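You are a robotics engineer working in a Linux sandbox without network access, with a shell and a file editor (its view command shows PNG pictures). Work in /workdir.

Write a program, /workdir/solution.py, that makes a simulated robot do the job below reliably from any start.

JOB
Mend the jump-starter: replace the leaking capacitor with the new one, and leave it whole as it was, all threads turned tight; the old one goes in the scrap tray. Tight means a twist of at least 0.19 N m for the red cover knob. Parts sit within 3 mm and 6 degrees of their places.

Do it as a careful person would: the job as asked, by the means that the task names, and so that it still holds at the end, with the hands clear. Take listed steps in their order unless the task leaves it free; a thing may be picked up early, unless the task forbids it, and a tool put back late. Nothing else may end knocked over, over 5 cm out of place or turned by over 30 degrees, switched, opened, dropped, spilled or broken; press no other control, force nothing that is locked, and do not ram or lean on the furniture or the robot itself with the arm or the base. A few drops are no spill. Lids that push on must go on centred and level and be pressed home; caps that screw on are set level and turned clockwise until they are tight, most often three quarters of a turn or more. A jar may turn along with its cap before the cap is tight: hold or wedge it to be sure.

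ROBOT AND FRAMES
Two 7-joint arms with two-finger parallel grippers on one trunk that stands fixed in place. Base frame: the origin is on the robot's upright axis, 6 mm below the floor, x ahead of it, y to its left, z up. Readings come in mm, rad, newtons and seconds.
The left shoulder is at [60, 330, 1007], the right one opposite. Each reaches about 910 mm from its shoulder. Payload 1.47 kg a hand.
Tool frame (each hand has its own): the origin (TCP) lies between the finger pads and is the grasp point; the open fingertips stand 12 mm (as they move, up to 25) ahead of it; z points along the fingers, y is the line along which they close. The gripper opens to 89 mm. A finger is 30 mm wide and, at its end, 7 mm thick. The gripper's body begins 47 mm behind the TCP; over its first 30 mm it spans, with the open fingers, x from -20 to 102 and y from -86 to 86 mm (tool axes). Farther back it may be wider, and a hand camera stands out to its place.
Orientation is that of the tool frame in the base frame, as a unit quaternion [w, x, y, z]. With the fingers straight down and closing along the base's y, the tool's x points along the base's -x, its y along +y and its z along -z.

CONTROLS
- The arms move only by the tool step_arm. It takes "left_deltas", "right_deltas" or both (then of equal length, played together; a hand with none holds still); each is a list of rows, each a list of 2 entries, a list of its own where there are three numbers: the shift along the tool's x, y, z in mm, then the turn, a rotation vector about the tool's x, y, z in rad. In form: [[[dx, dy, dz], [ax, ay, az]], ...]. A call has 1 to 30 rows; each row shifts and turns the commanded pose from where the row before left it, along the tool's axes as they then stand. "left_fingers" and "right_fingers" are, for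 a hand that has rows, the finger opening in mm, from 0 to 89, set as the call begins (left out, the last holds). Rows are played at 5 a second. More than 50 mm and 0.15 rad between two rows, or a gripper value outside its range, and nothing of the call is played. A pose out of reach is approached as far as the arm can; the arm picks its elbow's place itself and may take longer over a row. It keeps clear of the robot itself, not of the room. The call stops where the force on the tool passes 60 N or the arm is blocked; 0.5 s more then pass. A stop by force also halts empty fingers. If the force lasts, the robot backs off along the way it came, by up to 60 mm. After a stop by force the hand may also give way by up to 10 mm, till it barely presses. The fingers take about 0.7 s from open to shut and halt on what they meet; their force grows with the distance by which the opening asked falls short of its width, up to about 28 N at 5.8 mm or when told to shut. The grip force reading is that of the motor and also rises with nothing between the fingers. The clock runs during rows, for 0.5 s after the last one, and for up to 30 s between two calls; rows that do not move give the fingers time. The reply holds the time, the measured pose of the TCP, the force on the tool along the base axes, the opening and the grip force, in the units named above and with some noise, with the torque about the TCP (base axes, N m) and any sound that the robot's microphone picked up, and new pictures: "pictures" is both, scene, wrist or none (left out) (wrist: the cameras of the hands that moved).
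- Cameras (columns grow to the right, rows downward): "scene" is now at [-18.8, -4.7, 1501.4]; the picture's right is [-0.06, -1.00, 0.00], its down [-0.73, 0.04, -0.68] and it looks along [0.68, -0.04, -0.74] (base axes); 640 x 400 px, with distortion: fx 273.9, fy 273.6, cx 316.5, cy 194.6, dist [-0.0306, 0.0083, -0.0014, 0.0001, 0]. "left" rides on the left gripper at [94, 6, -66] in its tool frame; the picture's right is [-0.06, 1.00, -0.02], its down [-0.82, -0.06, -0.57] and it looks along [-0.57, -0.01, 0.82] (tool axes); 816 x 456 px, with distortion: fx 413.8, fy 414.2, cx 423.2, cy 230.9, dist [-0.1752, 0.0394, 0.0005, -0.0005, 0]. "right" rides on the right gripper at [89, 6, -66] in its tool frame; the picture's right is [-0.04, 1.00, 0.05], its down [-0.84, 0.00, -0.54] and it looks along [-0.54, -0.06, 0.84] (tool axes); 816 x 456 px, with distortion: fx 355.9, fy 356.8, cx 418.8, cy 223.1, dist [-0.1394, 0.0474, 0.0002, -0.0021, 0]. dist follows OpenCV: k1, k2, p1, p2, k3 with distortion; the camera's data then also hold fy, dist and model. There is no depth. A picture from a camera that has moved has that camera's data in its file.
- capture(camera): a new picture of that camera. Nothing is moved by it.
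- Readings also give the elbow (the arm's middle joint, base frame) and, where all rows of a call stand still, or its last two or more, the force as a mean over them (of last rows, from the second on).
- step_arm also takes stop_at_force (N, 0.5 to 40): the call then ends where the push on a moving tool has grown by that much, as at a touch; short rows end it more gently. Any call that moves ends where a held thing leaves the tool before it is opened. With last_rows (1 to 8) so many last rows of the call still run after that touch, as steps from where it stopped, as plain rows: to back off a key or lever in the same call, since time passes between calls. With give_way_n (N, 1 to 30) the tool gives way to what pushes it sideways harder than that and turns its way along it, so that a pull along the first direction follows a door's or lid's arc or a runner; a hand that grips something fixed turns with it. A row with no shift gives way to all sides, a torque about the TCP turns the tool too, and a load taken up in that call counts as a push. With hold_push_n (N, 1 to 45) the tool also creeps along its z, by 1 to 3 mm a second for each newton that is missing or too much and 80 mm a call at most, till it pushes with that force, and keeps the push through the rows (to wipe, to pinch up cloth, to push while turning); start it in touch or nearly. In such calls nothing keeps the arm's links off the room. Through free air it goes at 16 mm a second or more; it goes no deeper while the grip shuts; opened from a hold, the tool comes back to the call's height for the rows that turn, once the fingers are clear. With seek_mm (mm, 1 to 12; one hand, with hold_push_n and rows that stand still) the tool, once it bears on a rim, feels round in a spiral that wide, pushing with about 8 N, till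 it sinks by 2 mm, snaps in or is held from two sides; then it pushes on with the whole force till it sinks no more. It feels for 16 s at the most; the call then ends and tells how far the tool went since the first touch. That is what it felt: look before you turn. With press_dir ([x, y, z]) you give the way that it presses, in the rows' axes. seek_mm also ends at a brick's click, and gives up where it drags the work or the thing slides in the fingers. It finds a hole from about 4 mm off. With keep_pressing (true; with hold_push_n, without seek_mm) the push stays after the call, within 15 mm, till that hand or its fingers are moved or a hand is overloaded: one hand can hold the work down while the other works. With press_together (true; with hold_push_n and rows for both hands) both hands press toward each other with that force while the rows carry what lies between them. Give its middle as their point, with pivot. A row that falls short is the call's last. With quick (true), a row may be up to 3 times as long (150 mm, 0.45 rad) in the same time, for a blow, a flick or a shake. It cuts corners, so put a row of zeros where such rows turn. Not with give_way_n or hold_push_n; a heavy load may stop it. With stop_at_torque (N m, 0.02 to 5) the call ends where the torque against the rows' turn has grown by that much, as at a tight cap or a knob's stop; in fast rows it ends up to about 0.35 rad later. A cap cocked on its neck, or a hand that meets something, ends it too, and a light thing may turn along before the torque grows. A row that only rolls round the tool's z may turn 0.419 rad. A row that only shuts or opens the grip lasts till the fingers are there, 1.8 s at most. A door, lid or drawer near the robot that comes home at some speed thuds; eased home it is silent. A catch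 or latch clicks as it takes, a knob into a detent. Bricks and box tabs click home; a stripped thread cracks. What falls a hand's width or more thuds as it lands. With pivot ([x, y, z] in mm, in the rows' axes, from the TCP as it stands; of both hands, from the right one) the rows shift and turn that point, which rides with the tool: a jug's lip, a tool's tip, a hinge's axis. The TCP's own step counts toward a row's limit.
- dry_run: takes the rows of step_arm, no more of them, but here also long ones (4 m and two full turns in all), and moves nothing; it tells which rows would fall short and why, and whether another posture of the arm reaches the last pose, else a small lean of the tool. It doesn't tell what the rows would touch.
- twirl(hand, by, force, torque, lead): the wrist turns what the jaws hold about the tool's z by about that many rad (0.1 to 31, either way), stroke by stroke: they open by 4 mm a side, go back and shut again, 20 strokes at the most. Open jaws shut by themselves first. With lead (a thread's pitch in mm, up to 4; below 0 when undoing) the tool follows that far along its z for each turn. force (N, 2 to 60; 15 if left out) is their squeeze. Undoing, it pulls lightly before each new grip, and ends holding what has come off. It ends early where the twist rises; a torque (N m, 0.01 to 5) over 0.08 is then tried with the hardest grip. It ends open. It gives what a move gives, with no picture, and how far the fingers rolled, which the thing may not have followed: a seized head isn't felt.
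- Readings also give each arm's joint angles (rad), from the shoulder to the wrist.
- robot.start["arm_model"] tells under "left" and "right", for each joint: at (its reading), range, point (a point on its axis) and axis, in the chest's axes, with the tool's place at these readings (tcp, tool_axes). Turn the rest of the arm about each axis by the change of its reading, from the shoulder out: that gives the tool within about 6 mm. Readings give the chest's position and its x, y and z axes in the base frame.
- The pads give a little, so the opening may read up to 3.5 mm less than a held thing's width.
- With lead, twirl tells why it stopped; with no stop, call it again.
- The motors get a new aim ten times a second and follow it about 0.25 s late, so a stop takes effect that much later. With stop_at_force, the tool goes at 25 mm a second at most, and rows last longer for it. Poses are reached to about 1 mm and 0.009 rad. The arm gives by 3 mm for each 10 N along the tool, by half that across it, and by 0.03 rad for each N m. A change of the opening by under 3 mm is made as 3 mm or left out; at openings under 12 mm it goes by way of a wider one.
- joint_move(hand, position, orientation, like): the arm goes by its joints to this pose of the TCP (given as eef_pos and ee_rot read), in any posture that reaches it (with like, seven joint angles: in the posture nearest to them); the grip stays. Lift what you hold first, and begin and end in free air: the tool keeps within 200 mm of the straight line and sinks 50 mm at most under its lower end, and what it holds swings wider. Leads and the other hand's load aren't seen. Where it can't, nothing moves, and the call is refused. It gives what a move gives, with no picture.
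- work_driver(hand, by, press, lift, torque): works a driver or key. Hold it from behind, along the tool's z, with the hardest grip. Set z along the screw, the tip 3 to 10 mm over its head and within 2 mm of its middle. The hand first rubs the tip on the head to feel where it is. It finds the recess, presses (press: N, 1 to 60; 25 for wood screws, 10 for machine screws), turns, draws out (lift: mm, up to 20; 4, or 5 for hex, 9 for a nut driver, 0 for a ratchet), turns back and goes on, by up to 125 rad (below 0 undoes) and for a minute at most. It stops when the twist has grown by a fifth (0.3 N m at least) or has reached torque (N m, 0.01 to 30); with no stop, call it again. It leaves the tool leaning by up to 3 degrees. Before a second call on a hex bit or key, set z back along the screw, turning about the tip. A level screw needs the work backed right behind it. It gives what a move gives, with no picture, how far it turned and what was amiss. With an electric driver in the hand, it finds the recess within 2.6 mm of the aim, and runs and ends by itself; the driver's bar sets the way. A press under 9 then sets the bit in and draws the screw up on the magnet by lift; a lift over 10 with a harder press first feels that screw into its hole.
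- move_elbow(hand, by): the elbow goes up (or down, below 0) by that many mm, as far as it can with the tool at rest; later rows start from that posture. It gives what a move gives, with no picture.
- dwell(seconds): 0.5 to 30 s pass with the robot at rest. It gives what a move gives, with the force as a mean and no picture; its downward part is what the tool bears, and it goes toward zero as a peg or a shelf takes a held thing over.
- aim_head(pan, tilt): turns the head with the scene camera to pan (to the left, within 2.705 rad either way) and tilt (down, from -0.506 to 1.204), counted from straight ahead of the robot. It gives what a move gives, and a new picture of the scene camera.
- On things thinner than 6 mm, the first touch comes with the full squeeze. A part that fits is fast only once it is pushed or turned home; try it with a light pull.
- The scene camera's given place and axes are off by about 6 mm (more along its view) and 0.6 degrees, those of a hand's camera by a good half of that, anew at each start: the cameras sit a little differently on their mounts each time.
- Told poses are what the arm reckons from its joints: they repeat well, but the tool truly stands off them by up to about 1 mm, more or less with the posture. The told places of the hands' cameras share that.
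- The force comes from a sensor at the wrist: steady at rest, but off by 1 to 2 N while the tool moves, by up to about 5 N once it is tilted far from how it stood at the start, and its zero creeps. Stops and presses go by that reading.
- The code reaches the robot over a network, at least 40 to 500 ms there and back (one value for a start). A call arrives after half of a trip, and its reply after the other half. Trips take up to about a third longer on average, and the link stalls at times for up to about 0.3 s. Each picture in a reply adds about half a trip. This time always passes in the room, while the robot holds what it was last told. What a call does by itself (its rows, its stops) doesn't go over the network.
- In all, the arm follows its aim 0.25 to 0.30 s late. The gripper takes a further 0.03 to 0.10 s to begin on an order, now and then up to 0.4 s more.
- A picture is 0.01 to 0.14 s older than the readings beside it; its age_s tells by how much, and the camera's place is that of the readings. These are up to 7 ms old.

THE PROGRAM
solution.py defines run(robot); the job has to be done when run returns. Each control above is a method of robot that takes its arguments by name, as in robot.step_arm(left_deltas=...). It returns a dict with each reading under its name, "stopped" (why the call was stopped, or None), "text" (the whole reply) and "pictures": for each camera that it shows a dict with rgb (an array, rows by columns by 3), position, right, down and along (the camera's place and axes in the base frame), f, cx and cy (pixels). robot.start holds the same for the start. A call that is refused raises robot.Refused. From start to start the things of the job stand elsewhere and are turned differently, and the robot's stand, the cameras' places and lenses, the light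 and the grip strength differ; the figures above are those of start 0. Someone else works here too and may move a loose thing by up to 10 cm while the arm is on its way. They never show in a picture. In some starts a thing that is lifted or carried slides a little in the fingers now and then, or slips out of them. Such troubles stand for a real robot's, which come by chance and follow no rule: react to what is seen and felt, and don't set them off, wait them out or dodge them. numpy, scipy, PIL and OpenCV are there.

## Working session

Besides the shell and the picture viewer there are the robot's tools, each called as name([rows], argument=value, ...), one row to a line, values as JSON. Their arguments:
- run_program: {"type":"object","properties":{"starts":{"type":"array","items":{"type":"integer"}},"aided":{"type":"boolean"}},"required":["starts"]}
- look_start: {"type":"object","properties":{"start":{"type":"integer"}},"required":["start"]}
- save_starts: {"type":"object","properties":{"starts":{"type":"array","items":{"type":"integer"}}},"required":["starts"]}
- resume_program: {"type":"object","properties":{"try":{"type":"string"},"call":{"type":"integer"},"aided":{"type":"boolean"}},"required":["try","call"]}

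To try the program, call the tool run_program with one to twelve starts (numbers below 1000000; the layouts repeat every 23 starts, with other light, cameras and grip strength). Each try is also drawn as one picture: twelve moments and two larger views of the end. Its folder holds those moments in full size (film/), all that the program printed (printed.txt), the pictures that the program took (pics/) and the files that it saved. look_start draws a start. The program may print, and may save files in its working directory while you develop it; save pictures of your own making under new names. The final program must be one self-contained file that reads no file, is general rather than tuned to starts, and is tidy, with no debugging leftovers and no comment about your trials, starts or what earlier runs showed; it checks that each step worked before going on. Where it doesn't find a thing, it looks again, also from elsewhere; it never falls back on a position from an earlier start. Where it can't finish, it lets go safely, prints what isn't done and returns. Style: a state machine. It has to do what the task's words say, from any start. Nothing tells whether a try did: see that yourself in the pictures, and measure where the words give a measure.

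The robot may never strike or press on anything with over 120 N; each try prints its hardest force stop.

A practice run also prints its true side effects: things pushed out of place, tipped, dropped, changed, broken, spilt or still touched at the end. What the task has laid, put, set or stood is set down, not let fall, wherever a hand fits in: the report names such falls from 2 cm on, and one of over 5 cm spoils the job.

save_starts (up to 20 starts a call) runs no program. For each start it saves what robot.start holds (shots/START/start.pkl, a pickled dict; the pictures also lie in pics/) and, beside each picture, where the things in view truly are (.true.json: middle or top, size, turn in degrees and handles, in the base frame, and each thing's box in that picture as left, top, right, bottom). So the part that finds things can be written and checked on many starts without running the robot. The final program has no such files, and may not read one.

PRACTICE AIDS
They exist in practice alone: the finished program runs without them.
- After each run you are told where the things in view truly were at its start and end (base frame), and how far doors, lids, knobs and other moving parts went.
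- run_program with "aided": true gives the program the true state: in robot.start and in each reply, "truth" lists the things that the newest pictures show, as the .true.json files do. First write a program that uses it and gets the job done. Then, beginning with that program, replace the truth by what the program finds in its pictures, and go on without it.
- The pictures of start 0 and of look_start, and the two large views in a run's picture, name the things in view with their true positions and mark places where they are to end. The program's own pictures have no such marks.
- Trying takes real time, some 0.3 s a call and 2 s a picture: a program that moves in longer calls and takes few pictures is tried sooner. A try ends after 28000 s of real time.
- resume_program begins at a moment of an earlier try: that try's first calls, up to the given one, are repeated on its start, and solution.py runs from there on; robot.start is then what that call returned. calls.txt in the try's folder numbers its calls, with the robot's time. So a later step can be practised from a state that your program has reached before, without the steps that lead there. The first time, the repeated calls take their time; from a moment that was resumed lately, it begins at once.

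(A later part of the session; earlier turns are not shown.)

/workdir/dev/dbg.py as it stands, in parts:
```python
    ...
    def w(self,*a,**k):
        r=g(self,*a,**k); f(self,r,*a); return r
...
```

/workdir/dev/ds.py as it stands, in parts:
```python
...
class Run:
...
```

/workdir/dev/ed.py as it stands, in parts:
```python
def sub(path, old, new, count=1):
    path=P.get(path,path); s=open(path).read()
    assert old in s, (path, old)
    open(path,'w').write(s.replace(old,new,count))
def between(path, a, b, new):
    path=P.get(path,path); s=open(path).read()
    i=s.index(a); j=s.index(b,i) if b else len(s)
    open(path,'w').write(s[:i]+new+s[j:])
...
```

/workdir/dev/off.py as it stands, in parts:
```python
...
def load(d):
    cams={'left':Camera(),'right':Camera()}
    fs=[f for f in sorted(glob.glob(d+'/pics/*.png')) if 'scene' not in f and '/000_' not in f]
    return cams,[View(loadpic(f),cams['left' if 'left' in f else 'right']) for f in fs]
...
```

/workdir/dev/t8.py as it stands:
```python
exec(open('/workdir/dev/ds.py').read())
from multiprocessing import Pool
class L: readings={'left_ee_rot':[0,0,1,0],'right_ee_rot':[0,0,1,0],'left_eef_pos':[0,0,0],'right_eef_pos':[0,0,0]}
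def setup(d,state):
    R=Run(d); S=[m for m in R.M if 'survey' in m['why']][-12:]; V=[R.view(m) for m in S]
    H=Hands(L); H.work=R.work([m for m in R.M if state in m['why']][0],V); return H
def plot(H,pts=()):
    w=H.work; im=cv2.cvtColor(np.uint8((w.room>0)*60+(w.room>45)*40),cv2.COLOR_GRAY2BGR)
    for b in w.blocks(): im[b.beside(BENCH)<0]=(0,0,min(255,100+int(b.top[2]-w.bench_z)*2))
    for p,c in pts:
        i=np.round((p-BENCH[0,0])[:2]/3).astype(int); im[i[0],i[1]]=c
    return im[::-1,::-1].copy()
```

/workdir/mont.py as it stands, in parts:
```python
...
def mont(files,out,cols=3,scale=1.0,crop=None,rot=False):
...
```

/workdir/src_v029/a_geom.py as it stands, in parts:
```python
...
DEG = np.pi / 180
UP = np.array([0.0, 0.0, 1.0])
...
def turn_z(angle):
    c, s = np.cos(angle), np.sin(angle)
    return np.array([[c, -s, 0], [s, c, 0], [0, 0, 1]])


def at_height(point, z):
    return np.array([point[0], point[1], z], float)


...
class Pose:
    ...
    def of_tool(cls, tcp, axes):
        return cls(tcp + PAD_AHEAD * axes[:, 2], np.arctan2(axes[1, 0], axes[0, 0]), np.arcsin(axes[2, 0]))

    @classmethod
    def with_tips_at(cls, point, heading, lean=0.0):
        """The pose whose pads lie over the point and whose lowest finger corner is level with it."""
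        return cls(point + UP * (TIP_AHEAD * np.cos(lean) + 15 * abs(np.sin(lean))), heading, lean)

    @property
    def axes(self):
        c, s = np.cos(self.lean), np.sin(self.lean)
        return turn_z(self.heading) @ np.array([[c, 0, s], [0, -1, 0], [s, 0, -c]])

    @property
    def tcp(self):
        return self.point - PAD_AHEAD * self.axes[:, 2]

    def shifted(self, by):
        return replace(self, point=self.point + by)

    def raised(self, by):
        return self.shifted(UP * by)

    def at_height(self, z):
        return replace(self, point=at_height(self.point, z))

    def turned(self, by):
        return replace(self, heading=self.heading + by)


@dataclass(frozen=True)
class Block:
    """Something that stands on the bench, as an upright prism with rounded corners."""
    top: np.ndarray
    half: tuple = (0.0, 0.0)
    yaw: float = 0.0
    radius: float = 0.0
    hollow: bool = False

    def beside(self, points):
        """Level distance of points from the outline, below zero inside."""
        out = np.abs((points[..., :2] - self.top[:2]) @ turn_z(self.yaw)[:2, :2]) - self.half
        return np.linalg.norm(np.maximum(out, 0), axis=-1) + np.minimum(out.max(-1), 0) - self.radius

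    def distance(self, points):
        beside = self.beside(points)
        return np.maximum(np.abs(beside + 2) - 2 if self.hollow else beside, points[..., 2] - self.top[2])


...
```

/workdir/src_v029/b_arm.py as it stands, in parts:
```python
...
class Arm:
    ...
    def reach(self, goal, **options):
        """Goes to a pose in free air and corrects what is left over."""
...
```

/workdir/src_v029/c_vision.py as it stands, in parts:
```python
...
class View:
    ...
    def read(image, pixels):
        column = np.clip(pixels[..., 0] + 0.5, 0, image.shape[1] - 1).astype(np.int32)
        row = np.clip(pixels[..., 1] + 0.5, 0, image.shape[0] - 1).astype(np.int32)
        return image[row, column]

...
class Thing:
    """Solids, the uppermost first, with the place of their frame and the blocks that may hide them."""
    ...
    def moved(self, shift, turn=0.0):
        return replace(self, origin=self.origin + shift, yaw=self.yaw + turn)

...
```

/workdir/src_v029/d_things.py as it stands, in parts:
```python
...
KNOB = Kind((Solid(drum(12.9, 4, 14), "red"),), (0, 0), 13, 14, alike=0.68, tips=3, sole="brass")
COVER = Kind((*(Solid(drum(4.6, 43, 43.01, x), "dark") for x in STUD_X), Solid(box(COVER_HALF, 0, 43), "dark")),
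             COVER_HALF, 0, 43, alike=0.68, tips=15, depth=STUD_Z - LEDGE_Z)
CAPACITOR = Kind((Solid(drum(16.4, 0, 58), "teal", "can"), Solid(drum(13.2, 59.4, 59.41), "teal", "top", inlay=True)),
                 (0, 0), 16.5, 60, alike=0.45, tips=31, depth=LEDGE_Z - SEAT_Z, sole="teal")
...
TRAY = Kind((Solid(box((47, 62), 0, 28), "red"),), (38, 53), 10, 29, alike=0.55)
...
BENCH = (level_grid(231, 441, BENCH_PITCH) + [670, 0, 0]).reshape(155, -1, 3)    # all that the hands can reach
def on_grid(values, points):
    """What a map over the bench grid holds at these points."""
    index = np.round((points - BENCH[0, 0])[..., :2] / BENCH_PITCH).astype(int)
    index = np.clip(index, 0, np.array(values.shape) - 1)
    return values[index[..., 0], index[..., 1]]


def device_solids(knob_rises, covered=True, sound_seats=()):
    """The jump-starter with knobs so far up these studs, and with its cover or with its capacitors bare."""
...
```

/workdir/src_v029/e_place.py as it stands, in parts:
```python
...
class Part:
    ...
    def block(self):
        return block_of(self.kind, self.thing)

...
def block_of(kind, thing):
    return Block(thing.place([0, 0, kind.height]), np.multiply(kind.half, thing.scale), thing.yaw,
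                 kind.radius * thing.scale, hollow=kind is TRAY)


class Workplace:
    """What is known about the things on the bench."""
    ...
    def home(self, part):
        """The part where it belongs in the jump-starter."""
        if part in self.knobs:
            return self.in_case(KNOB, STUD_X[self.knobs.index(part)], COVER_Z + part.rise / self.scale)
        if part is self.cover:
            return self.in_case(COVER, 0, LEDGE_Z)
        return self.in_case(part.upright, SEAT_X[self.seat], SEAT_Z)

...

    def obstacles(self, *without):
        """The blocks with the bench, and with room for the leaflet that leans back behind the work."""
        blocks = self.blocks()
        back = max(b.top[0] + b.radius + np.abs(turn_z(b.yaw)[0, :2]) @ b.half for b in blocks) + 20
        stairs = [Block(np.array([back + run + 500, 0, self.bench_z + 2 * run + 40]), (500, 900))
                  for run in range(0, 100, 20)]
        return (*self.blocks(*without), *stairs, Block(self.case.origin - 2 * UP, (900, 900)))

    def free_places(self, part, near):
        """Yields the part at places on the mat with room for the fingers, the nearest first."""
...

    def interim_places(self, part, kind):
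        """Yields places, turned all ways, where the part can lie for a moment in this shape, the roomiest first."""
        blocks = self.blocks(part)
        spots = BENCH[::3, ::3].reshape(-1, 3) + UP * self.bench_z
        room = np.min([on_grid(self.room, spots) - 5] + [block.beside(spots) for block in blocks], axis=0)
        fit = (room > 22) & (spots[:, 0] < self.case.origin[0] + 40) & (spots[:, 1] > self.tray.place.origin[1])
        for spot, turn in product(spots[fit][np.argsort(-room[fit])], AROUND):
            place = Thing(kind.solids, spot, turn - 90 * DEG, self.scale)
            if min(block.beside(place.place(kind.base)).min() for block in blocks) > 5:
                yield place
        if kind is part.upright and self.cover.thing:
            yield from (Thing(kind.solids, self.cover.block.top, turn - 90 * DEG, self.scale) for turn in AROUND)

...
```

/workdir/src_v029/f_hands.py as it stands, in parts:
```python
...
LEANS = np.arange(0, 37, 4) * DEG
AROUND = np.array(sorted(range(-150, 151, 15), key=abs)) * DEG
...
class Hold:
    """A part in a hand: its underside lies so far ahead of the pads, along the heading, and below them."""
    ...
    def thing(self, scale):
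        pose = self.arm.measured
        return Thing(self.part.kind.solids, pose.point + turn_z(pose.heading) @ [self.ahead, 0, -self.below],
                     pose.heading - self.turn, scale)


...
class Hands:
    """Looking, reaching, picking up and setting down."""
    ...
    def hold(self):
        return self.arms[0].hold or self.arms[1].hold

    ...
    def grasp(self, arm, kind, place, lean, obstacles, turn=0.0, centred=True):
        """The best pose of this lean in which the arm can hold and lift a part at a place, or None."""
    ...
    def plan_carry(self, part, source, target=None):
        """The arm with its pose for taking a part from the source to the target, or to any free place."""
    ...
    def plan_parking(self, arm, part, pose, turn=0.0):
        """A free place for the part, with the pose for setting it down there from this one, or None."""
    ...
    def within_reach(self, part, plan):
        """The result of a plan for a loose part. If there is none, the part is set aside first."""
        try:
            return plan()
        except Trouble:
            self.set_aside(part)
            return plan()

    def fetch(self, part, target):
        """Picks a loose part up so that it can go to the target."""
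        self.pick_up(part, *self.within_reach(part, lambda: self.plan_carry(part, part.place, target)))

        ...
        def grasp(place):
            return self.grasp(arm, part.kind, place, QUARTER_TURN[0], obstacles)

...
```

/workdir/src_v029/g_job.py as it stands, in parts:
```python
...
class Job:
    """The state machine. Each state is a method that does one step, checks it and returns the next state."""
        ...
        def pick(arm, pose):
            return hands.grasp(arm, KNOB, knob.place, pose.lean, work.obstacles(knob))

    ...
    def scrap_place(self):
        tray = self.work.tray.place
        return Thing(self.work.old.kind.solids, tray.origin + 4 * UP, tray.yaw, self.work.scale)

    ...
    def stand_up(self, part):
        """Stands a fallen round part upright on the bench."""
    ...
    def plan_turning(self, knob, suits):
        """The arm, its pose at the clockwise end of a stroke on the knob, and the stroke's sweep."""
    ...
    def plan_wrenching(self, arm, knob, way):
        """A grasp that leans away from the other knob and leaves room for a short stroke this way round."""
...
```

```bash
cd /workdir && cat > /tmp/p.py <<'E'
exec(open('/workdir/dev/t8.py').read())
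H=setup('runs/030_start200','recover'); w=H.work
print([(p.name,p.thing.origin) for p in w.loose], w.case.origin, w.case.yaw/DEG, w.scale)
P=list(w.free_places(w.cover,w.case.origin)); print(len(P),[(p.origin[:2],round(p.yaw/DEG)) for p in P[:10]])
ob=w.obstacles(w.cover)
for arm in H.arms:
  for lean in LEANS[:4]:
    for t in (0,np.pi):
      print(arm.side,round(lean/DEG),t, H.grasp(arm,COVER,w.home(w.cover),lean,ob,t) is not None, sum(H.grasp(arm,COVER,p,lean,ob,t) is not None for p in P[:50]))
im1=plot(H,[(p.origin,(0,255,0)) for p in P])
H=setup('runs/030_start200','loosen'); w=H.work
P=list(w.free_places(w.cover,w.case.origin)); print(len(P),[(p.origin[:2],round(p.yaw/DEG)) for p in P[:10]])
im2=plot(H,[(p.origin,(0,255,0)) for p in P])
R=Run('runs/030_start200')
mont([cv2.resize(im1,None,fx=2,fy=2),cv2.resize(im2,None,fx=2,fy=2)]+[cv2.resize(cv2.imread(m['f']),None,fx=.72,fy=.72) for m in R.M[-2:]],'/tmp/a.png',2)
E
python3 /tmp/p.py
```

```text
[('scrap tray', array([ 647.2 , -199.51,  737.84])), ('new capacitor', array([559.43,  53.58, 737.84])), ('left knob', array([637.  , 129.  , 737.84])), ('right knob', array([595.  , -93.  , 737.84]))] [669.55 -11.4  737.84] 102.58013692823219 1.0585617558044074
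0 []
left 0 0 True 0
left 0 3.141592653589793 True 0
left 4 0 False 0
left 4 3.141592653589793 True 0
left 8 0 False 0
left 8 3.141592653589793 True 0
left 12 0 False 0
left 12 3.141592653589793 True 0
right 0 0 True 0
right 0 3.141592653589793 True 0
right 4 0 True 0
right 4 3.141592653589793 True 0
right 8 0 True 0
right 8 3.141592653589793 True 0
right 12 0 True 0
right 12 3.141592653589793 False 0
0 []
```

View /tmp/a.png

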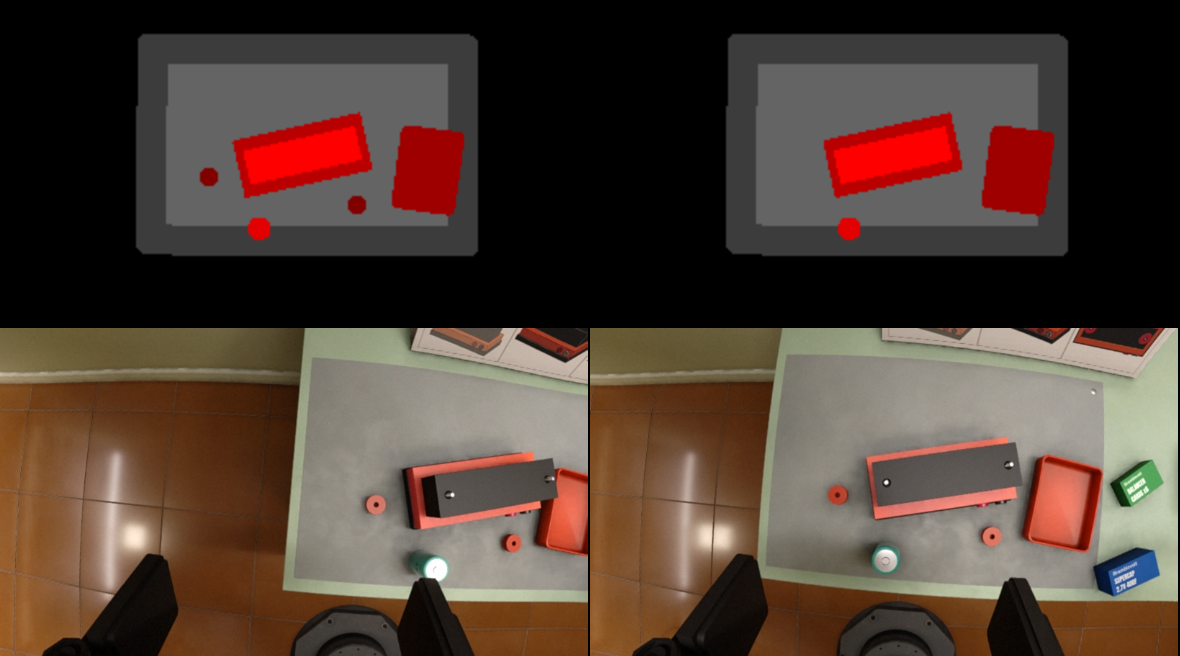

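```bash
cd /workdir && nproc && cat dev/ed.py && ls -d runs/*/meta.pkl | wc -l && cat > dev/mk_scenes.py <<'E'
exec(open('/workdir/dev/t8.py').read())
import re
def one(d):
    try:
        H=setup(d,'loosen'); w=H.work
        return int(d.split('start')[1]),dict(case=(w.case.origin,w.case.yaw,w.scale),room=w.room,tray=(w.tray.thing.origin,w.tray.thing.yaw),cap=w.new.thing.origin)
    except Exception as e: return None
ds={}
for f in sorted(glob.glob('runs/*/meta.pkl')): ds[f.split('start')[1].split('/')[0]]=os.path.dirname(f)
with Pool(4) as p: S=dict(x for x in p.map(one,list(ds.values())) if x)
pickle.dump(S,open('dev/scenes.pkl','wb'))
for k in sorted(S,key=lambda k:(k%23,k)):
    s=S[k]; r=np.argwhere(s['room']>0)*3+BENCH[0,0][:2]
    print(k%23,k,s['case'][0][:2].round(),round(s['case'][1]/DEG),'%.2f'%s['case'][2],'tray',s['tray'][0][:2].round(),'cap',s['cap'][:2].round(),'mat',r.min(0),r.max(0))
E
python3 dev/mk_scenes.py
```

```text
2
def sub(path, old, new, count=1):
    path=P.get(path,path); s=open(path).read()
    assert old in s, (path, old)
    open(path,'w').write(s.replace(old,new,count))
def between(path, a, b, new):
    path=P.get(path,path); s=open(path).read()
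    i=s.index(a); j=s.index(b,i) if b else len(s)
    open(path,'w').write(s[:i]+new+s[j:])
import glob
P={f.split('/')[-1][0]:f for f in glob.glob('/workdir/src/?_*.py')}
39
0 69 [708.  67.] 81 1.00 tray [ 697. -125.] cap [601. 201.] mat [ 541. -201.] [901. 333.]
1 93 [702. 151.] 104 0.98 tray [689. -45.] cap [803. 196.] mat [ 526. -114.] [895. 420.]
2 71 [643.   9.] 91 0.99 tray [ 624. -175.] cap [553.   8.] mat [ 496. -264.] [874. 246.]
2 209 [643.   9.] 91 0.99 tray [ 625. -176.] cap [553.   7.] mat [ 493. -270.] [778. 249.]
3 72 [672. 149.] 82 0.99 tray [664. -11.] cap [771. 218.] mat [ 517. -105.] [865. 414.]
4 96 [707.  44.] 95 1.07 tray [ 651. -131.] cap [692. 230.] mat [ 532. -234.] [859. 276.]
5 74 [696.  72.] 101 0.98 tray [ 689. -147.] cap [806. 148.] mat [ 520. -300.] [901. 312.]
6 75 [673. 136.] 96 1.02 tray [695. -32.] cap [572. 260.] mat [ 505. -150.] [841. 384.]
7 53 [668. -33.] 93 1.11 tray [ 641. -224.] cap [664. 132.] mat [ 469. -441.] [862. 225.]
8 77 [685. -15.] 94 1.09 tray [ 661. -205.] cap [637. 137.] mat [ 520. -288.] [901. 234.]
8 100 [686. -15.] 93 1.10 tray [ 657. -207.] cap [638. 136.] mat [ 523. -288.] [856. 234.]
9 78 [687.  66.] 87 1.00 tray [ 672. -106.] cap [599.   8.] mat [ 508. -198.] [901. 381.]
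9 101 [687.  66.] 87 1.00 tray [ 672. -106.] cap [599.   9.] mat [ 511. -198.] [901. 381.]
10 79 [655. 211.] 90 1.06 tray [657.  31.] cap [549. 247.] mat [481. -69.] [811. 441.]
10 102 [655. 211.] 90 1.06 tray [659.  30.] cap [549. 247.] mat [478. -90.] [814. 441.]
11 80 [684.  -4.] 83 1.13 tray [ 667. -181.] cap [805.  22.] mat [ 523. -276.] [865. 246.]
11 103 [684.  -5.] 83 1.13 tray [ 662. -181.] cap [806.  21.] mat [ 523. -273.] [865. 246.]
12 81 [718.  79.] 87 1.01 tray [ 696. -102.] cap [608. 189.] mat [ 517. -186.] [859. 354.]
13 82 [697. -43.] 88 1.04 tray [ 652. -214.] cap [716. 144.] mat [ 517. -309.] [889. 225.]
14 83 [681. -24.] 100 1.01 tray [ 673. -223.] cap [733. 163.] mat [ 520. -303.] [886. 231.]
15 84 [662.  62.] 80 0.99 tray [ 644. -124.] cap [709. 238.] mat [ 490. -228.] [856. 303.]
16 85 [669. -12.] 102 1.06 tray [ 647. -199.] cap [559.  53.] mat [ 499. -441.] [901. 243.]
16 200 [670. -12.] 102 1.06 tray [ 647. -200.] cap [559.  54.] mat [ 520. -273.] [850. 237.]
17 86 [713. 121.] 87 1.08 tray [719. -71.] cap [586. 105.] mat [ 526. -210.] [901. 354.]
17 109 [713. 121.] 87 1.08 tray [720. -71.] cap [587. 105.] mat [ 529. -186.] [901. 354.]
18 87 [692.  98.] 84 1.12 tray [ 669. -121.] cap [564.  39.] mat [ 514. -183.] [850. 330.]
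19 88 [689. 137.] 87 0.98 tray [679. -81.] cap [608.  80.] mat [ 493. -246.] [901. 384.]
20 89 [693. 158.] 90 1.14 tray [667. -48.] cap [553. 125.] mat [ 514. -141.] [871. 384.]
20 112 [693. 158.] 90 1.14 tray [666. -49.] cap [553. 125.] mat [ 514. -141.] [871. 384.]
21 90 [666. 186.] 99 1.02 tray [656.   9.] cap [551. 212.] mat [490. -87.] [865. 441.]
22 91 [661. -42.] 91 1.12 tray [ 630. -259.] cap [687.  97.] mat [ 490. -321.] [856. 204.]
```

```bash
cd /workdir && python3 - <<'E'
exec(open('dev/ed.py').read())
between('e','    def obstacles(self','    def interim_places','''    @property
    def back(self):
        """How far ahead the things of the job reach. The leaflet stands somewhere behind that."""
        return max(b.top[0] + b.radius + np.abs(turn_z(b.yaw)[0, :2]) @ b.half for b in self.blocks())

    def obstacles(self, *without):
        """The blocks with the bench, and with room for the leaflet, which leans back."""
        back = self.back + 20
        stairs = [Block(np.array([back + run + 500, 0, self.bench_z + 2 * run + 40]), (500, 900))
                  for run in range(0, 100, 20)]
        return (*self.blocks(*without), *stairs, Block(self.case.origin - 2 * UP, (900, 900)))

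    def open_spots(self, blocks, pitch):
        """Points of the mat on this side of the tray, with how far each is from its edge and from the blocks."""
        spots = BENCH[::pitch, ::pitch].reshape(-1, 3) + UP * self.bench_z
        room = np.min([on_grid(self.room, spots) - 5] + [block.beside(spots) for block in blocks], axis=0)
        fit = (room > 22) & (spots[:, 1] > self.tray.place.origin[1])
        return spots[fit], room[fit]

    def free_places(self, part, near):
        """Yields the part at places on the mat, first those that are near and have room for the fingers."""
        blocks = self.blocks(part)
        if part is not self.cover and self.cover in self.fitted:
            blocks += tuple(block_of(COVER, place)
                            for place in islice(self.free_places(self.cover, self.case.origin), 1))
        spots, _ = self.open_spots(blocks, 2)
        ranked = []
        for turn in (0,) if part.kind.is_round else AROUND[:15]:
            points = spots[:, None] + self.scale * part.kind.base @ turn_z(self.case.yaw + turn).T
            apart = np.min([block.beside(points).min(1) for block in blocks], axis=0)
            inside, ahead = on_grid(self.room, points).min(1), points[..., 0].max(1)
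            fit = (apart > 10) & (inside > 0) & (ahead < self.back)
            cost = (np.linalg.norm(spots[:, :2] - near[:2], axis=1) + 30 * abs(turn)
                    + np.maximum(36 - apart, 0) ** 2 / 2.5 + np.maximum(50 - inside, 0) ** 2 / 25
                    + 5 * np.maximum(ahead - self.case.origin[0] - 25, 0))
            ranked += [(c, turn, tuple(spot)) for c, spot in zip(cost[fit], spots[fit])]
        for _, turn, spot in sorted(ranked):
            yield Thing(part.kind.solids, np.array(spot), self.case.yaw + turn, self.scale)

''')
sub('e','''        spots = BENCH[::3, ::3].reshape(-1, 3) + UP * self.bench_z
        room = np.min([on_grid(self.room, spots) - 5] + [block.beside(spots) for block in blocks], axis=0)
        fit = (room > 22) & (spots[:, 0] < self.case.origin[0] + 40) & (spots[:, 1] > self.tray.place.origin[1])
''','''        spots, room = self.open_spots(blocks, 3)
        fit = spots[:, 0] < self.case.origin[0] + 40
''')
E
cat > dev/t9.py <<'E'
# offline run of the planning chain
exec(open('/workdir/dev/t8.py').read())
S=pickle.load(open('/workdir/dev/scenes.pkl','rb'))
def scene(k,shrink=None,rng=None):
    s=S[k]; o,y,sc=s['case']
    r=np.argwhere(s['room']>0)*3+BENCH[0,0][:2]; lo,hi=r.min(0),r.max(0)
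    table=(hi[1]-lo[1]>530) or (hi[0]-lo[0]>345)
    if shrink is None: shrink=21 if table else 3
    ins=(BENCH[...,0]>=lo[0]+shrink)&(BENCH[...,0]<=lo[0]+shrink+330)&(BENCH[...,1]<=hi[1]-shrink*.6)&(BENCH[...,1]>=hi[1]-510-shrink*.6)
    room=3*ndimage.distance_transform_edt(np.pad(ins,1))[1:-1,1:-1] if shrink>=0 else s['room']
    globals()['mat_room']=lambda v,c:room
    J=Job.__new__(Job); J.hands=H=Hands(L); J.work=H.work=w=Workplace(Thing(device_solids({0:0,1:0}),o,y,sc),None)
    w.tray.thing=Thing(TRAY.solids,*s['tray']); w.new.thing=Thing(CAPACITOR.solids,s['cap'],0,sc); J.scrapped=False
    return J
def nudge(w,p,rng):
    for _ in range(200):
        t=p.thing.moved(turn_z(rng.uniform(0,7))@[rng.uniform(40,100),0,0]); pts=t.place(p.kind.base)
        if min(b.beside(pts).min() for b in w.blocks(p))>12 and on_grid(w.room,pts).min()>0 and pts[:,0].max()<830: p.thing=t; return
def aside(J,p):
    H=J.hands; arm,pick=H.plan_carry(p,p.place); turn=np.pi*round((pick.heading-p.thing.yaw)/np.pi)
    p.thing=None; p.thing=H.plan_parking(arm,p,pick,turn)[0]
def chain(J,rng=None,stop=None,log=None):
    H,w=J.hands,J.work; out=[] if log is None else log
    H.set_aside=lambda p:(out.append('ASIDE'),aside(J,p))
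    def note(n,arm,pose,th=None): out.append('%s:%s%d'%(n,arm.side[0],round(pose.lean/DEG))+('' if th is None else '(%d,%d,%d)'%(*th.origin[:2],th.yaw/DEG)))
    def nd(p):
        if rng is not None and rng.random()<.5: nudge(w,p,rng); out.append('nudge(%d,%d)'%tuple(p.thing.origin[:2]))
    for a,k in zip(H.arms,w.knobs): J.plan_wrenching(a,k,1)
    for i,k in enumerate(w.knobs):
        arm,g,sw=J.plan_turning(k,lambda a,p:H.plan_parking(a,k,p)); w.fitted.remove(k)
        if stop==i: return k
        k.thing=H.plan_parking(arm,k,g.turned(sw))[0]; note('k',arm,g,k.thing)
    c=w.cover; arm,g=H.plan_carry(c,w.home(c)); w.fitted.remove(c)
    if stop==2: return c
    c.thing=H.plan_parking(arm,c,g,np.pi*round((g.heading-w.case.yaw)/np.pi))[0]; note('c',arm,g,c.thing)
    for seat in ((0,1,2) if rng is None else (rng.integers(3),)):
        w.seat=seat; note('o',*H.plan_carry(w.old,w.home(w.old),J.scrap_place()))
    w.fitted.remove(w.old)
    if stop==3: return w.old
    w.old.thing=J.scrap_place(); J.scrapped=True; nd(w.new)
    if stop==4: w.new.thing=None; return w.new
    for seat in ((0,1,2) if rng is None else (w.seat,)):
        w.seat=seat; note('n',*H.within_reach(w.new,lambda:H.plan_carry(w.new,w.new.place,w.home(w.new))))
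    w.new.thing=None; w.fitted.add(w.new); nd(c)
    if stop==5: c.thing=None; return c
    note('c',*H.within_reach(c,lambda:H.plan_carry(c,c.place,w.home(c)))); c.thing=None; w.fitted.add(c)
    for i,k in enumerate(w.knobs):
        nd(k)
        if stop==6+i: k.thing=None; return k
        arm,g,sw=H.within_reach(k,lambda:J.plan_turning(k,lambda a,p:H.grasp(a,KNOB,k.place,p.lean,w.obstacles(k))))
        k.thing=None; w.fitted.add(k); note('k',arm,g)
    for a,k in zip(H.arms,w.knobs): J.plan_wrenching(a,k,-1)
def one(a):
    k,sh,seed=a; log=[]; t=time.time()
    try: chain(scene(k,sh),None if seed is None else np.random.default_rng(seed),log=log); r='ok'
    except (Trouble,TypeError) as e: r='FAIL '+str(e)
    return '%d %d %s %s %.0fs %s %s'%(k%23,k,sh,seed,time.time()-t,' '.join(log),r)
KS=list({k%23:k for k in sorted(S)}.values()); KS.sort(key=lambda k:k%23)
if __name__=='__main__' and len(sys.argv)>1:
    with Pool(2) as p:
        if sys.argv[1]=='a':
            for r in p.imap(one,[(k,None,None) for k in KS]): print(r,flush=True)
            for r in p.imap(one,[(k,-1,None) for k in S]):
                if 'FAIL' in r or 'ASIDE' in r: print(r,flush=True)
        else:
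            for r in p.imap(one,[(k,None,s*100+k) for s in range(4) for k in KS]):
                if 'FAIL' in r or 'ASIDE' in r: print(r,flush=True)
E
OMP_NUM_THREADS=1 python3 dev/t9.py a
```

```text
0 69 None None 4s k:l0(715,207,80) k:l8(613,-51,80) c:l0(613,75,80) o:l20 o:r16 o:r12 n:l0 n:l4 n:l4 c:l0 k:l0 k:l8 ok
1 93 None None 4s k:l0(667,285,104) k:l0(595,231,104) c:l0(613,105,104) o:l8 o:l8 o:l8 n:l12 n:l12 n:l12 c:l0 k:l0 k:l0 ok
2 209 None None 4s k:l0(637,147,91) k:r0(553,-63,91) c:l0(541,135,91) o:r0 o:r0 o:r0 n:l0 n:l0 n:l0 c:l0 k:l0 k:r0 ok
3 72 None None 4s k:l0(679,291,81) k:l0(577,81,81) c:l0(583,207,81) o:l0 o:l0 o:l0 n:l12 n:l12 n:l12 c:l0 k:l0 k:l0 ok
4 96 None None 5s k:l0(637,183,95) k:l20(577,171,95) c:l4(601,39,95) o:l12 o:l12 o:r12 n:l0 n:l4 n:l12 c:l4 k:l0 k:r8 ok
5 74 None None 4s k:l0(667,207,101) k:l8(589,153,101) c:l0(607,21,101) o:l20 o:r16 o:r12 n:l16 n:l16 n:l16 c:l0 k:l0 k:l8 ok
6 75 None None 3s k:l0(661,279,96) k:l0(583,-21,96) c:l0(577,111,96) o:l8 o:l8 o:l8 n:l0 n:l0 n:l0 c:l0 k:l0 k:l0 ok
7 53 None None 3s k:l0(595,117,93) k:r0(535,-177,93) c:r0(559,-33,93) o:r0 o:r0 o:r0 n:l0 n:l4 n:l12 c:r0 k:l0 k:r0 ok
8 100 None None 4s k:l0(577,99,93) k:r0(553,-171,93) c:r0(583,-33,93) o:r8 o:r4 o:r0 n:l0 n:l4 n:l12 c:r0 k:l0 k:r0 ok
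9 101 None None 4s k:l0(691,207,87) k:r0(571,-51,87) c:l0(589,141,87) o:l12 o:l12 o:r8 n:l0 n:l0 n:l0 c:l0 k:l0 k:r0 ok
10 102 None None 3s k:l0(655,357,90) k:l0(559,315,90) c:l0(541,111,90) o:l0 o:l0 o:l0 n:l0 n:l0 n:l0 c:l0 k:l0 k:l0 ok
11 103 None None 3s k:l0(691,153,83) k:r0(571,-93,83) c:r4(583,45,83) o:r12 o:r4 o:r0 n:l28 n:l28 n:l28 c:l4 k:l0 k:r0 ok
12 81 None None 4s k:l0(727,219,86) k:l12(589,-63,86) c:l4(613,63,86) o:l16 o:l16 o:l16 n:l0 n:l4 n:l8 c:l4 k:l0 k:l12 ok
13 82 None None 3s k:l4(655,105,87) k:r0(595,99,87) c:r0(595,-33,87) o:r8 o:r0 o:r0 n:l8 n:l12 n:l20 c:r0 k:l4 k:r0 ok
14 83 None None 4s k:l0(661,117,100) k:r0(571,-183,100) c:r0(589,-51,100) o:r4 o:r0 o:r0 n:l0 n:l4 n:l12 c:r0 k:l0 k:r0 ok
15 84 None None 3s k:l0(655,201,80) k:r0(559,-15,80) c:l0(571,111,80) o:l8 o:r4 o:r0 n:l0 n:l0 n:l0 c:l0 k:l0 k:r0 ok
16 200 None None 5s k:l0(577,-9,102) k:r0(589,-81,102) c:l0(613,147,192) o:r4 o:r0 o:r0 n:l0 n:l0 n:r0 c:l0 k:l0 k:r0 ok
17 109 None None 3s k:l0(721,267,86) k:l4(613,39,86) c:l0(619,237,86) o:l20 o:l20 o:l20 n:l0 n:l0 n:l4 c:l0 k:l0 k:l4 ok
18 87 None None 3s k:l0(697,249,83) k:l0(589,-33,83) c:l0(595,177,83) o:l16 o:l16 o:r12 n:l0 n:l0 n:l0 c:l0 k:l0 k:l0 ok
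19 88 None None 4s k:l0(697,273,87) k:l0(613,9,87) c:l0(595,213,87) o:l12 o:l12 o:l12 n:l0 n:l0 n:l0 c:l0 k:l0 k:l0 ok
20 112 None None 3s k:l0(691,315,89) k:l0(595,63,89) c:l0(583,267,89) o:l4 o:l4 o:l4 n:l0 n:l0 n:l0 c:l0 k:l0 k:l0 ok
21 90 None None 3s k:l0(577,147,99) k:l0(589,93,99) c:l0(601,339,39) o:l0 o:l0 o:l0 n:l0 n:l0 n:l0 c:l0 k:l0 k:l0 ok
22 91 None None 3s k:l0(619,111,91) k:r0(667,-177,91) c:r0(553,-45,91) o:r0 o:r0 o:r0 n:l0 n:l4 n:l12 c:r0 k:l0 k:r0 ok
```

```bash
cd /workdir && OMP_NUM_THREADS=1 python3 dev/t9.py b | cut -c1-260
```

```text
10 102 None 102 4s k:l0(655,357,90) k:l0(559,315,90) c:l0(541,111,90) o:l0 n:l0 c:l0 nudge(728,353) ASIDE k:l0 k:l0 ok
2 209 None 309 4s k:l0(637,147,91) k:r0(553,-63,91) c:l0(541,135,91) o:r0 nudge(516,-30) n:r0 nudge(563,51) ASIDE FAIL no hand gets at the cover
22 91 None 291 5s k:l0(619,111,91) k:r0(667,-177,91) c:r0(553,-45,91) o:r0 nudge(691,141) n:l0 c:r0 k:l0 nudge(750,-148) ASIDE FAIL no hand gets at the right knob
```

```bash
cd /workdir && sed -n '255,325p' runs/028_start103/log.txt | grep -v '^    srch\|^    sup' | cut -c1-170 | sed 's/ srch.*//' 
```

```text
215 r t441 withdraw/come_free/recover [559.0 -430.3 970.7] h-60.5 l0.2 e[-1.0 -0.3 0.7] F[-0.1 -0.4 0.4] tw0.01 g 84.4
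216 r t444 travel/overview/recover [594.5 -230.0 1060.6] h0.0 l28.1 e[-0.5 0.0 0.6] F[-0.3 -0.5 0.0] tw0.04 g 88.3
217 PIC right look/overview/recover
218 r t446 travel/overview/recover [595.9 -50.6 1060.2] h-0.1 l28.1 e[0.9 -0.6 0.2] F[-0.1 -0.7 0.0] tw0.05 g 88.3
219 PIC right look/overview/recover
220 r t450 withdraw/travel/overview [558.7 -428.5 971.5] h-60.1 l0.1 e[-1.3 1.5 1.5] F[-0.2 -0.2 0.1] tw0.01 g 88.3
221 l t452 travel/overview/recover [593.8 229.5 1059.3] h-0.1 l28.2 e[-1.2 -0.5 -0.7] F[-0.2 0.1 0.7] tw-0.01 g 88.8
222 PIC left look/overview/recover
223 l t454 travel/overview/recover [593.9 48.9 1060.0] h0.0 l28.1 e[-1.1 -1.1 -0.0] F[0.1 0.1 0.8] tw-0.00 g 88.8
224 PIC left look/overview/recover
   CASE True [684.2 -4.7 734.9] 82.77 s1.133 err [-0.0 0.4] yaw -0.2 z -0.1 tilt 0
   PART True scrap tray [662.4 -180.7 734.9] err [-2.6 -1.7] yaw -0.5 z -0.1 tilt 0
   PART True new capacitor [805.8 21.1 734.9] err [-0.2 0.1] yaw 36.5 z -0.1 tilt 0
   PART True left knob [602.1 183.3 734.9] err [0.1 0.3] yaw -17.2 z -0.1 tilt 0
   FIND right knob up ('[548.7 -97.6 734.9]', 'err [0.7 0.4] yaw -67.0 z -0.1 tilt 180')
== STATE put_right
225 l t458 withdraw/travel/look_at [560.6 429.1 969.6] h59.7 l0.0 e[0.6 -0.9 -0.4] F[0.5 -0.4 0.8] tw0.01 g 88.8
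226 r t461 travel/look_at/sight_fallen [520.0 -139.9 869.5] h-124.9 l-0.1 e[0.3 -0.2 0.4] F[-0.3 -0.3 -0.2] tw0.01 g 88.3
227 PIC right look/look_at/sight_fallen
228 r t468 travel/look_at/sight_fallen [527.5 -51.3 869.6] h115.0 l-0.1 e[0.7 0.1 0.5] F[-0.3 -0.5 0.0] tw0.00 g 88.3
229 r t469 travel/look_at/sight_fallen [527.2 -51.3 869.5] h114.9 l-0.1 e[0.4 0.1 0.4] F[-0.4 -0.5 0.3] tw0.01 g 88.3
230 PIC right look/look_at/sight_fallen
231 r t471 travel/look_at/sight_fallen [498.3 -93.9 869.8] h175.2 l-0.3 e[0.5 -0.4 0.7] F[0.0 -0.3 0.1] tw0.01 g 88.3
232 PIC right look/look_at/sight_fallen
   FALLEN right knob head [548.6 -99.1 734.9] 8 err [0.6 -1.1] yaw -63.4 z -0.1 tilt 180
233 r t478 withdraw/travel/look_at [558.9 -429.7 970.8] h-60.4 l-0.2 e[-1.1 0.3 0.8] F[0.3 -0.1 0.6] tw0.00 g 88.3
234 l t485 travel/look_at/pick_up [507.6 -104.6 868.2] h-172.5 l-0.5 e[-0.9 -0.2 -0.9] F[0.0 -0.3 0.3] tw0.01 g 45.3
235 PIC left look/look_at/pick_up
   PART True right knob [548.7 -98.2 734.9] err [0.7 -0.2] yaw -64.8 z -0.1 tilt 180
236 l t486 travel/pick_up/turn_over [548.3 -97.5 872.8] h-173.7 l-20.0 e[-0.4 0.7 -0.7] F[0.1 0.0 0.5] tw0.00 g 45.3
237 l t491 ease/pick_up/turn_over [547.9 -98.0 779.1] h-173.7 l-20.0 e[-0.8 0.2 -0.4] F[0.2 0.0 0.9] tw0.00 g 45.3
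238 PIC left look/pick_up/turn_over
   PART True right knob [548.9 -98.4 734.9] err [0.9 -0.4] yaw -65.6 z -0.1 tilt 180
239 l t492 reach/straddle/pick_up [549.0 -98.6 779.5] h-174.5 l-19.9 e[0.1 -0.2 0.1] F[0.4 0.0 0.5] tw-0.01 g 45.3
240 l t494 ease/straddle/pick_up [548.6 -98.9 752.6] h-174.5 l-19.9 e[-0.3 -0.5 -0.7] F[0.0 -0.3 0.7] tw0.03 g 45.3
241 l t495 reach/straddle/pick_up [548.7 -98.6 754.0] h-174.5 l-19.9 e[-0.2 -0.2 0.7] F[0.1 0.0 0.8] tw0.01 g 45.3
242 l t497 set_fingers/shut_on/take_hold [548.7 -98.1 753.8] h-174.7 l-19.9 e[-0.2 0.3 0.5] F[0.0 -0.2 0.5] tw0.01 g 29.7
   HOLD -0.1 18.9
243 PIC left look/<lambda>/pick_up
   HELD right knob err [0.9 -0.1] yaw -65.7 z -0.1 tilt 180
244 l t499 rise/travel/turn_over [548.1 -98.0 875.8] h-174.7 l-20.0 e[-0.8 0.4 0.0] F[0.2 0.0 -0.3] tw0.01 g 29.7
245 l t502 travel/turn_over/stand_up [718.3 170.4 877.8] h-90.5 l-0.1 e[0.3 -0.6 2.1] F[-0.1 -0.2 0.1] tw0.01 g 29.2
246 l t506 turn_over/stand_up/put_right [718.3 170.8 877.3] h-91.0 l69.8 e[0.3 -0.2 1.6] F[0.0 -0.3 0.7] tw0.01 g 29.2
247 l t510 turn_over/stand_up/put_right [718.3 171.0 779.7] h-91.2 l69.8 e[0.3 -0.0 14.5] F[0.1 -0.3 0.4] tw-0.00 g 0.0
     | stopped in row 21 (left hand): the held thing left the tool; the commanded pose is now the measured one
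put_right: the right knob has slipped out of the fingers
248 l t512 set_fingers/come_free/recover [718.6 171.0 780.2] h-91.2 l69.8 e[0.3 0.0 0.5] F[0.2 -0.2 0.6] tw-0.03 g 16.1
     | heard: thud, thud, thud, thud
249 l t514 rise/withdraw/come_free [718.3 171.0 875.0] h-90.5 l69.7 e[-0.0 0.0 -0.1] F[-0.5 0.0 0.4] tw0.07 g 16.1
250 l t516 rise/withdraw/come_free [718.5 171.6 875.1] h-91.1 l0.1 e[0.2 0.6 -0.0] F[-0.1 -0.5 0.7] tw0.00 g 16.1
251 l t520 withdraw/come_free/recover [560.5 430.1 970.6] h60.1 l-0.2 e[0.5 0.1 0.6] F[0.1 -0.1 0.7] tw0.01 g 16.1
252 r t523 travel/overview/recover [594.6 -230.5 1061.9] h-0.4 l28.1 e[-0.4 -0.5 1.9] F[-0.1 -0.8 0.2] tw0.06 g 88.3
253 PIC right look/overview/recover
254 r t525 travel/overview/recover [595.7 -50.4 1061.5] h-0.4 l28.1 e[0.7 -0.4 1.5] F[-0.1 -0.6 0.2] tw0.05 g 88.3
255 PIC right look/overview/recover
256 r t527 withdraw/travel/overview [559.0 -429.6 971.0] h-60.3 l-0.1 e[-1.0 0.4 1.0] F[0.2 0.2 0.0] tw0.01 g 88.3
257 l t530 travel/overview/recover [594.5 229.8 1060.4] h0.1 l27.9 e[-0.5 -0.2 0.4] F[-0.1 0.0 0.4] tw-0.00 g 88.8
258 PIC left look/overview/recover
259 l t532 travel/overview/recover [594.7 49.8 1059.9] h-0.1 l27.9 e[-0.3 -0.2 -0.1] F[-0.1 0.0 0.0] tw0.00 g 88.8
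260 PIC left look/overview/recover
   CASE True [684.1 -4.8 734.9] 82.79 s1.133 err [-0.1 0.3] yaw -0.2 z -0.1 tilt 0
   PART True scrap tray [662.5 -180.6 734.9] err [-2.5 -1.6] yaw -0.6 z -0.1 tilt 0
   PART True new capacitor [805.6 21.3 734.9] err [-0.4 0.3] yaw 25.7 z -0.1 tilt 0
   PART True left knob [602.1 183.2 734.9] err [0.1 0.2] yaw -19.2 z -0.1 tilt 0
   FIND right knob up None
261 l t538 withdraw/travel/overview [560.3 429.4 970.1] h60.1 l-0.3 e[0.3 -0.6 0.1] F[0.2 -0.2 0.4] tw0.01 g 88.8
262 r t540 travel/overview/recover [699.6 -230.3 966.1] h-0.4 l34.8 e[-0.4 -0.3 1.1] F[-0.1 -0.7 0.2] tw0.07 g 88.3
263 PIC right look/overview/recover
264 r t542 travel/overview/recover [700.4 -50.1 966.8] h-0.4 l35.2 e[0.4 -0.1 1.8] F[0.3 -0.6 0.4] tw0.06 g 88.3
265 PIC right look/overview/recover
266 r t544 withdraw/travel/overview [558.9 -429.5 971.3] h-60.1 l-0.2 e[-1.1 0.5 1.3] F[0.4 0.1 0.4] tw-0.01 g 88.3
```

```bash
cd /workdir && cat > dev/t10.py <<'E'
# offline: planning after falls
import sys; _a=sys.argv[1:]; sys.argv=sys.argv[:1]
exec(open('/workdir/dev/t9.py').read())
def stub(J,log):
    H,w=J.hands,J.work
    def pick_up(part,arm,g):
        place=part.thing; arm.pose=g; ahead,_,up=(place.origin-g.point)@turn_z(g.heading)
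        arm.hold=Hold(arm,part,ahead,-up,30,g.lean,np.pi*round((g.heading-place.yaw)/np.pi)); part.thing=None
        log.append('pick %s%d'%(arm.side[0],round(g.lean/DEG)))
    def let_go():
        h=H.hold; h.arm.hold=None; p=h.part
        if h.arm.pose.lean>1: p.kind=p.upright if p.kind is p.on_side else p.on_side; log.append('TURN')
        log.append('(%d,%d,%d)'%(*p.thing.origin[:2],p.thing.origin[2]-w.bench_z))
    def set_down(place,like): H.hold.arm.pose=like; H.hold.part.thing=place; let_go()
    H.pick_up,H.let_go,H.set_down=pick_up,let_go,set_down; H.travel=lambda *a,**k:None
    H.sight_fallen=lambda p:None
    if 'set_aside' in H.__dict__: del H.set_aside
    for a in H.arms:
        a.move=a.feel=lambda g,*x,a=a,**k:setattr(a,'pose',g); a.touch_down=lambda *x,**k:0
def make(k,seed):
    rng=np.random.default_rng(seed); stop=rng.choice([0,1,1,3,4,4,6,7]); J=scene(k); w=J.work
    p=chain(J,stop=stop); kind=[p.upright,p.on_head,p.on_side,p.on_side][rng.integers(4)]
    for _ in range(2000):
        c=w.home(p).origin if rng.random()<.6 else w.case.origin-[70,0,0]
        xy=c+rng.normal(0,45,3); z=w.bench_z
        if p in w.knobs and block_of(COVER,w.home(w.cover)).beside(xy)<-3: z=w.home(p).origin[2]
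        t=Thing(kind.solids,at_height(xy,z),rng.uniform(-3.1,3.1),w.scale)
        pts=t.place(kind.base*(.8 if kind.is_round else 1))
        if min(b.beside(pts).min() for b in w.blocks(p) if b.top[2]>z+1)>1 and on_grid(w.room,pts).min()>0 and pts[:,0].max()<800: break
    p.kind,p.thing,p.astray=kind,t,True
    return J,p,stop
def two(a):
    k,seed=a; t0=time.time(); J,p,stop=make(k,seed); w,H=J.work,J.hands; log=[]; t=p.thing
    rel=(t.origin-w.case.origin)@turn_z(w.case.yaw)
    gap=min(b.beside(t.place(p.kind.base*(.8 if p.kind.is_round else 1))).min() for b in w.blocks(p) if b.top[2]>t.origin[2]+1)
    head='%d %d st%d %s %s rel(%d,%d,%d) yaw%d gap%d'%(k,seed,stop,p.name,'up' if p.kind is p.upright else 'head' if p.kind is p.on_head else 'side',*rel,t.yaw/DEG,gap)
    stub(J,log)
    try:
        if p is w.old: H.fetch(p,J.scrap_place())
        else:
            J.stand_up(p)
            if p is w.new: H.fetch(p,w.home(p))
            elif stop>5: H.within_reach(p,lambda:J.plan_turning(p,lambda a,q:H.grasp(a,KNOB,p.place,q.lean,w.obstacles(p))))
        r='ok'
    except Trouble as e: r='FAIL '+str(e)
    return '%s %.0fs %s %s'%(head,time.time()-t0,' '.join(log),r)
if __name__=='__main__' and _a:
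    n=f=0
    with Pool(2) as P_:
        for r in P_.imap(two,[(k,s*1000+k) for s in range(int(_a[0]),int(_a[1])) for k in KS]):
            n+=1
            if 'FAIL' in r: f+=1; print(r[:200],flush=True)
    print(f,'of',n)
E
OMP_NUM_THREADS=1 timeout 570 python3 dev/t10.py 0 4
```

```text
69 69 st0 left knob side rel(67,60,0) yaw-171 gap7 1s  FAIL no hand gets at the left knob
93 93 st7 right knob side rel(-51,-58,0) yaw-157 gap8 4s  FAIL no hand gets at the right knob
72 72 st7 right knob side rel(-30,-16,81) yaw22 gap24 4s  FAIL no hand gets at the right knob
103 103 st4 new capacitor head rel(-39,-77,0) yaw-11 gap13 6s  FAIL no hand gets at the new capacitor
82 82 st4 new capacitor side rel(-93,-74,0) yaw77 gap13 4s  FAIL no hand gets at the new capacitor
96 1096 st4 new capacitor side rel(-100,86,0) yaw-172 gap1 6s  FAIL no hand gets at the new capacitor
74 1074 st4 new capacitor side rel(-139,71,0) yaw37 gap2 4s  FAIL no hand gets at the new capacitor
75 1075 st7 right knob side rel(4,72,0) yaw-56 gap14 4s  FAIL no hand gets at the right knob
82 1082 st4 new capacitor side rel(-61,-71,0) yaw-75 gap2 4s  FAIL no hand gets at the new capacitor
109 1109 st4 new capacitor head rel(-26,97,0) yaw-77 gap30 4s  FAIL there is no room to turn the new capacitor over
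88 1088 st0 left knob side rel(-9,75,0) yaw-120 gap19 2s  FAIL no hand gets at the left knob
112 1112 st1 right knob side rel(-58,24,94) yaw106 gap14 2s  FAIL no hand gets at the right knob
90 1090 st1 right knob side rel(37,61,0) yaw107 gap4 2s  FAIL no hand gets at the right knob
93 2093 st1 right knob side rel(-119,-13,0) yaw109 gap11 2s  FAIL no hand gets at the right knob
75 2075 st4 new capacitor side rel(-5,-78,0) yaw68 gap6 3s  FAIL no hand gets at the new capacitor
102 2102 st0 left knob up rel(30,-94,0) yaw140 gap34 2s  FAIL no hand gets at the left knob
81 2081 st4 new capacitor head rel(16,59,0) yaw87 gap3 10s  FAIL no hand gets at the new capacitor
84 2084 st4 new capacitor side rel(-40,-80,0) yaw-71 gap10 4s  FAIL no hand gets at the new capacitor
91 2091 st0 left knob up rel(50,-65,0) yaw-95 gap6 2s  FAIL no hand gets at the left knob
69 3069 st4 new capacitor side rel(-17,-68,0) yaw79 gap9 4s  FAIL no hand gets at the new capacitor
93 3093 st3 leaking capacitor side rel(-130,-35,0) yaw83 gap6 4s  FAIL no hand gets at the leaking capacitor
96 3096 st6 left knob side rel(117,-23,0) yaw-17 gap2 5s  FAIL no hand gets at the left knob
74 3074 st1 right knob side rel(-76,67,0) yaw144 gap12 3s  FAIL no hand gets at the right knob
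75 3075 st4 new capacitor head rel(-42,-73,0) yaw-64 gap13 6s  FAIL no hand gets at the new capacitor
100 3100 st4 new capacitor side rel(-34,-82,0) yaw77 gap10 4s  FAIL no hand gets at the new capacitor
81 3081 st6 left knob side rel(42,-65,0) yaw-1 gap15 4s  FAIL no hand gets at the left knob
82 3082 st4 new capacitor side rel(-117,-70,0) yaw-126 gap11 3s pick r28 FAIL the right hand does not get the new capacitor to its place
84 3084 st4 new capacitor side rel(5,-86,0) yaw107 gap17 4s  FAIL no hand gets at the new capacitor
200 3200 st4 new capacitor side rel(-52,-80,0) yaw-78 gap18 5s  FAIL no hand gets at the new capacitor
87 3087 st7 right knob side rel(-128,-52,0) yaw-33 gap11 4s  FAIL no hand gets at the right knob
88 3088 st4 new capacitor side rel(-19,-69,0) yaw-91 gap11 4s  FAIL no hand gets at the new capacitor
31 of 92
```

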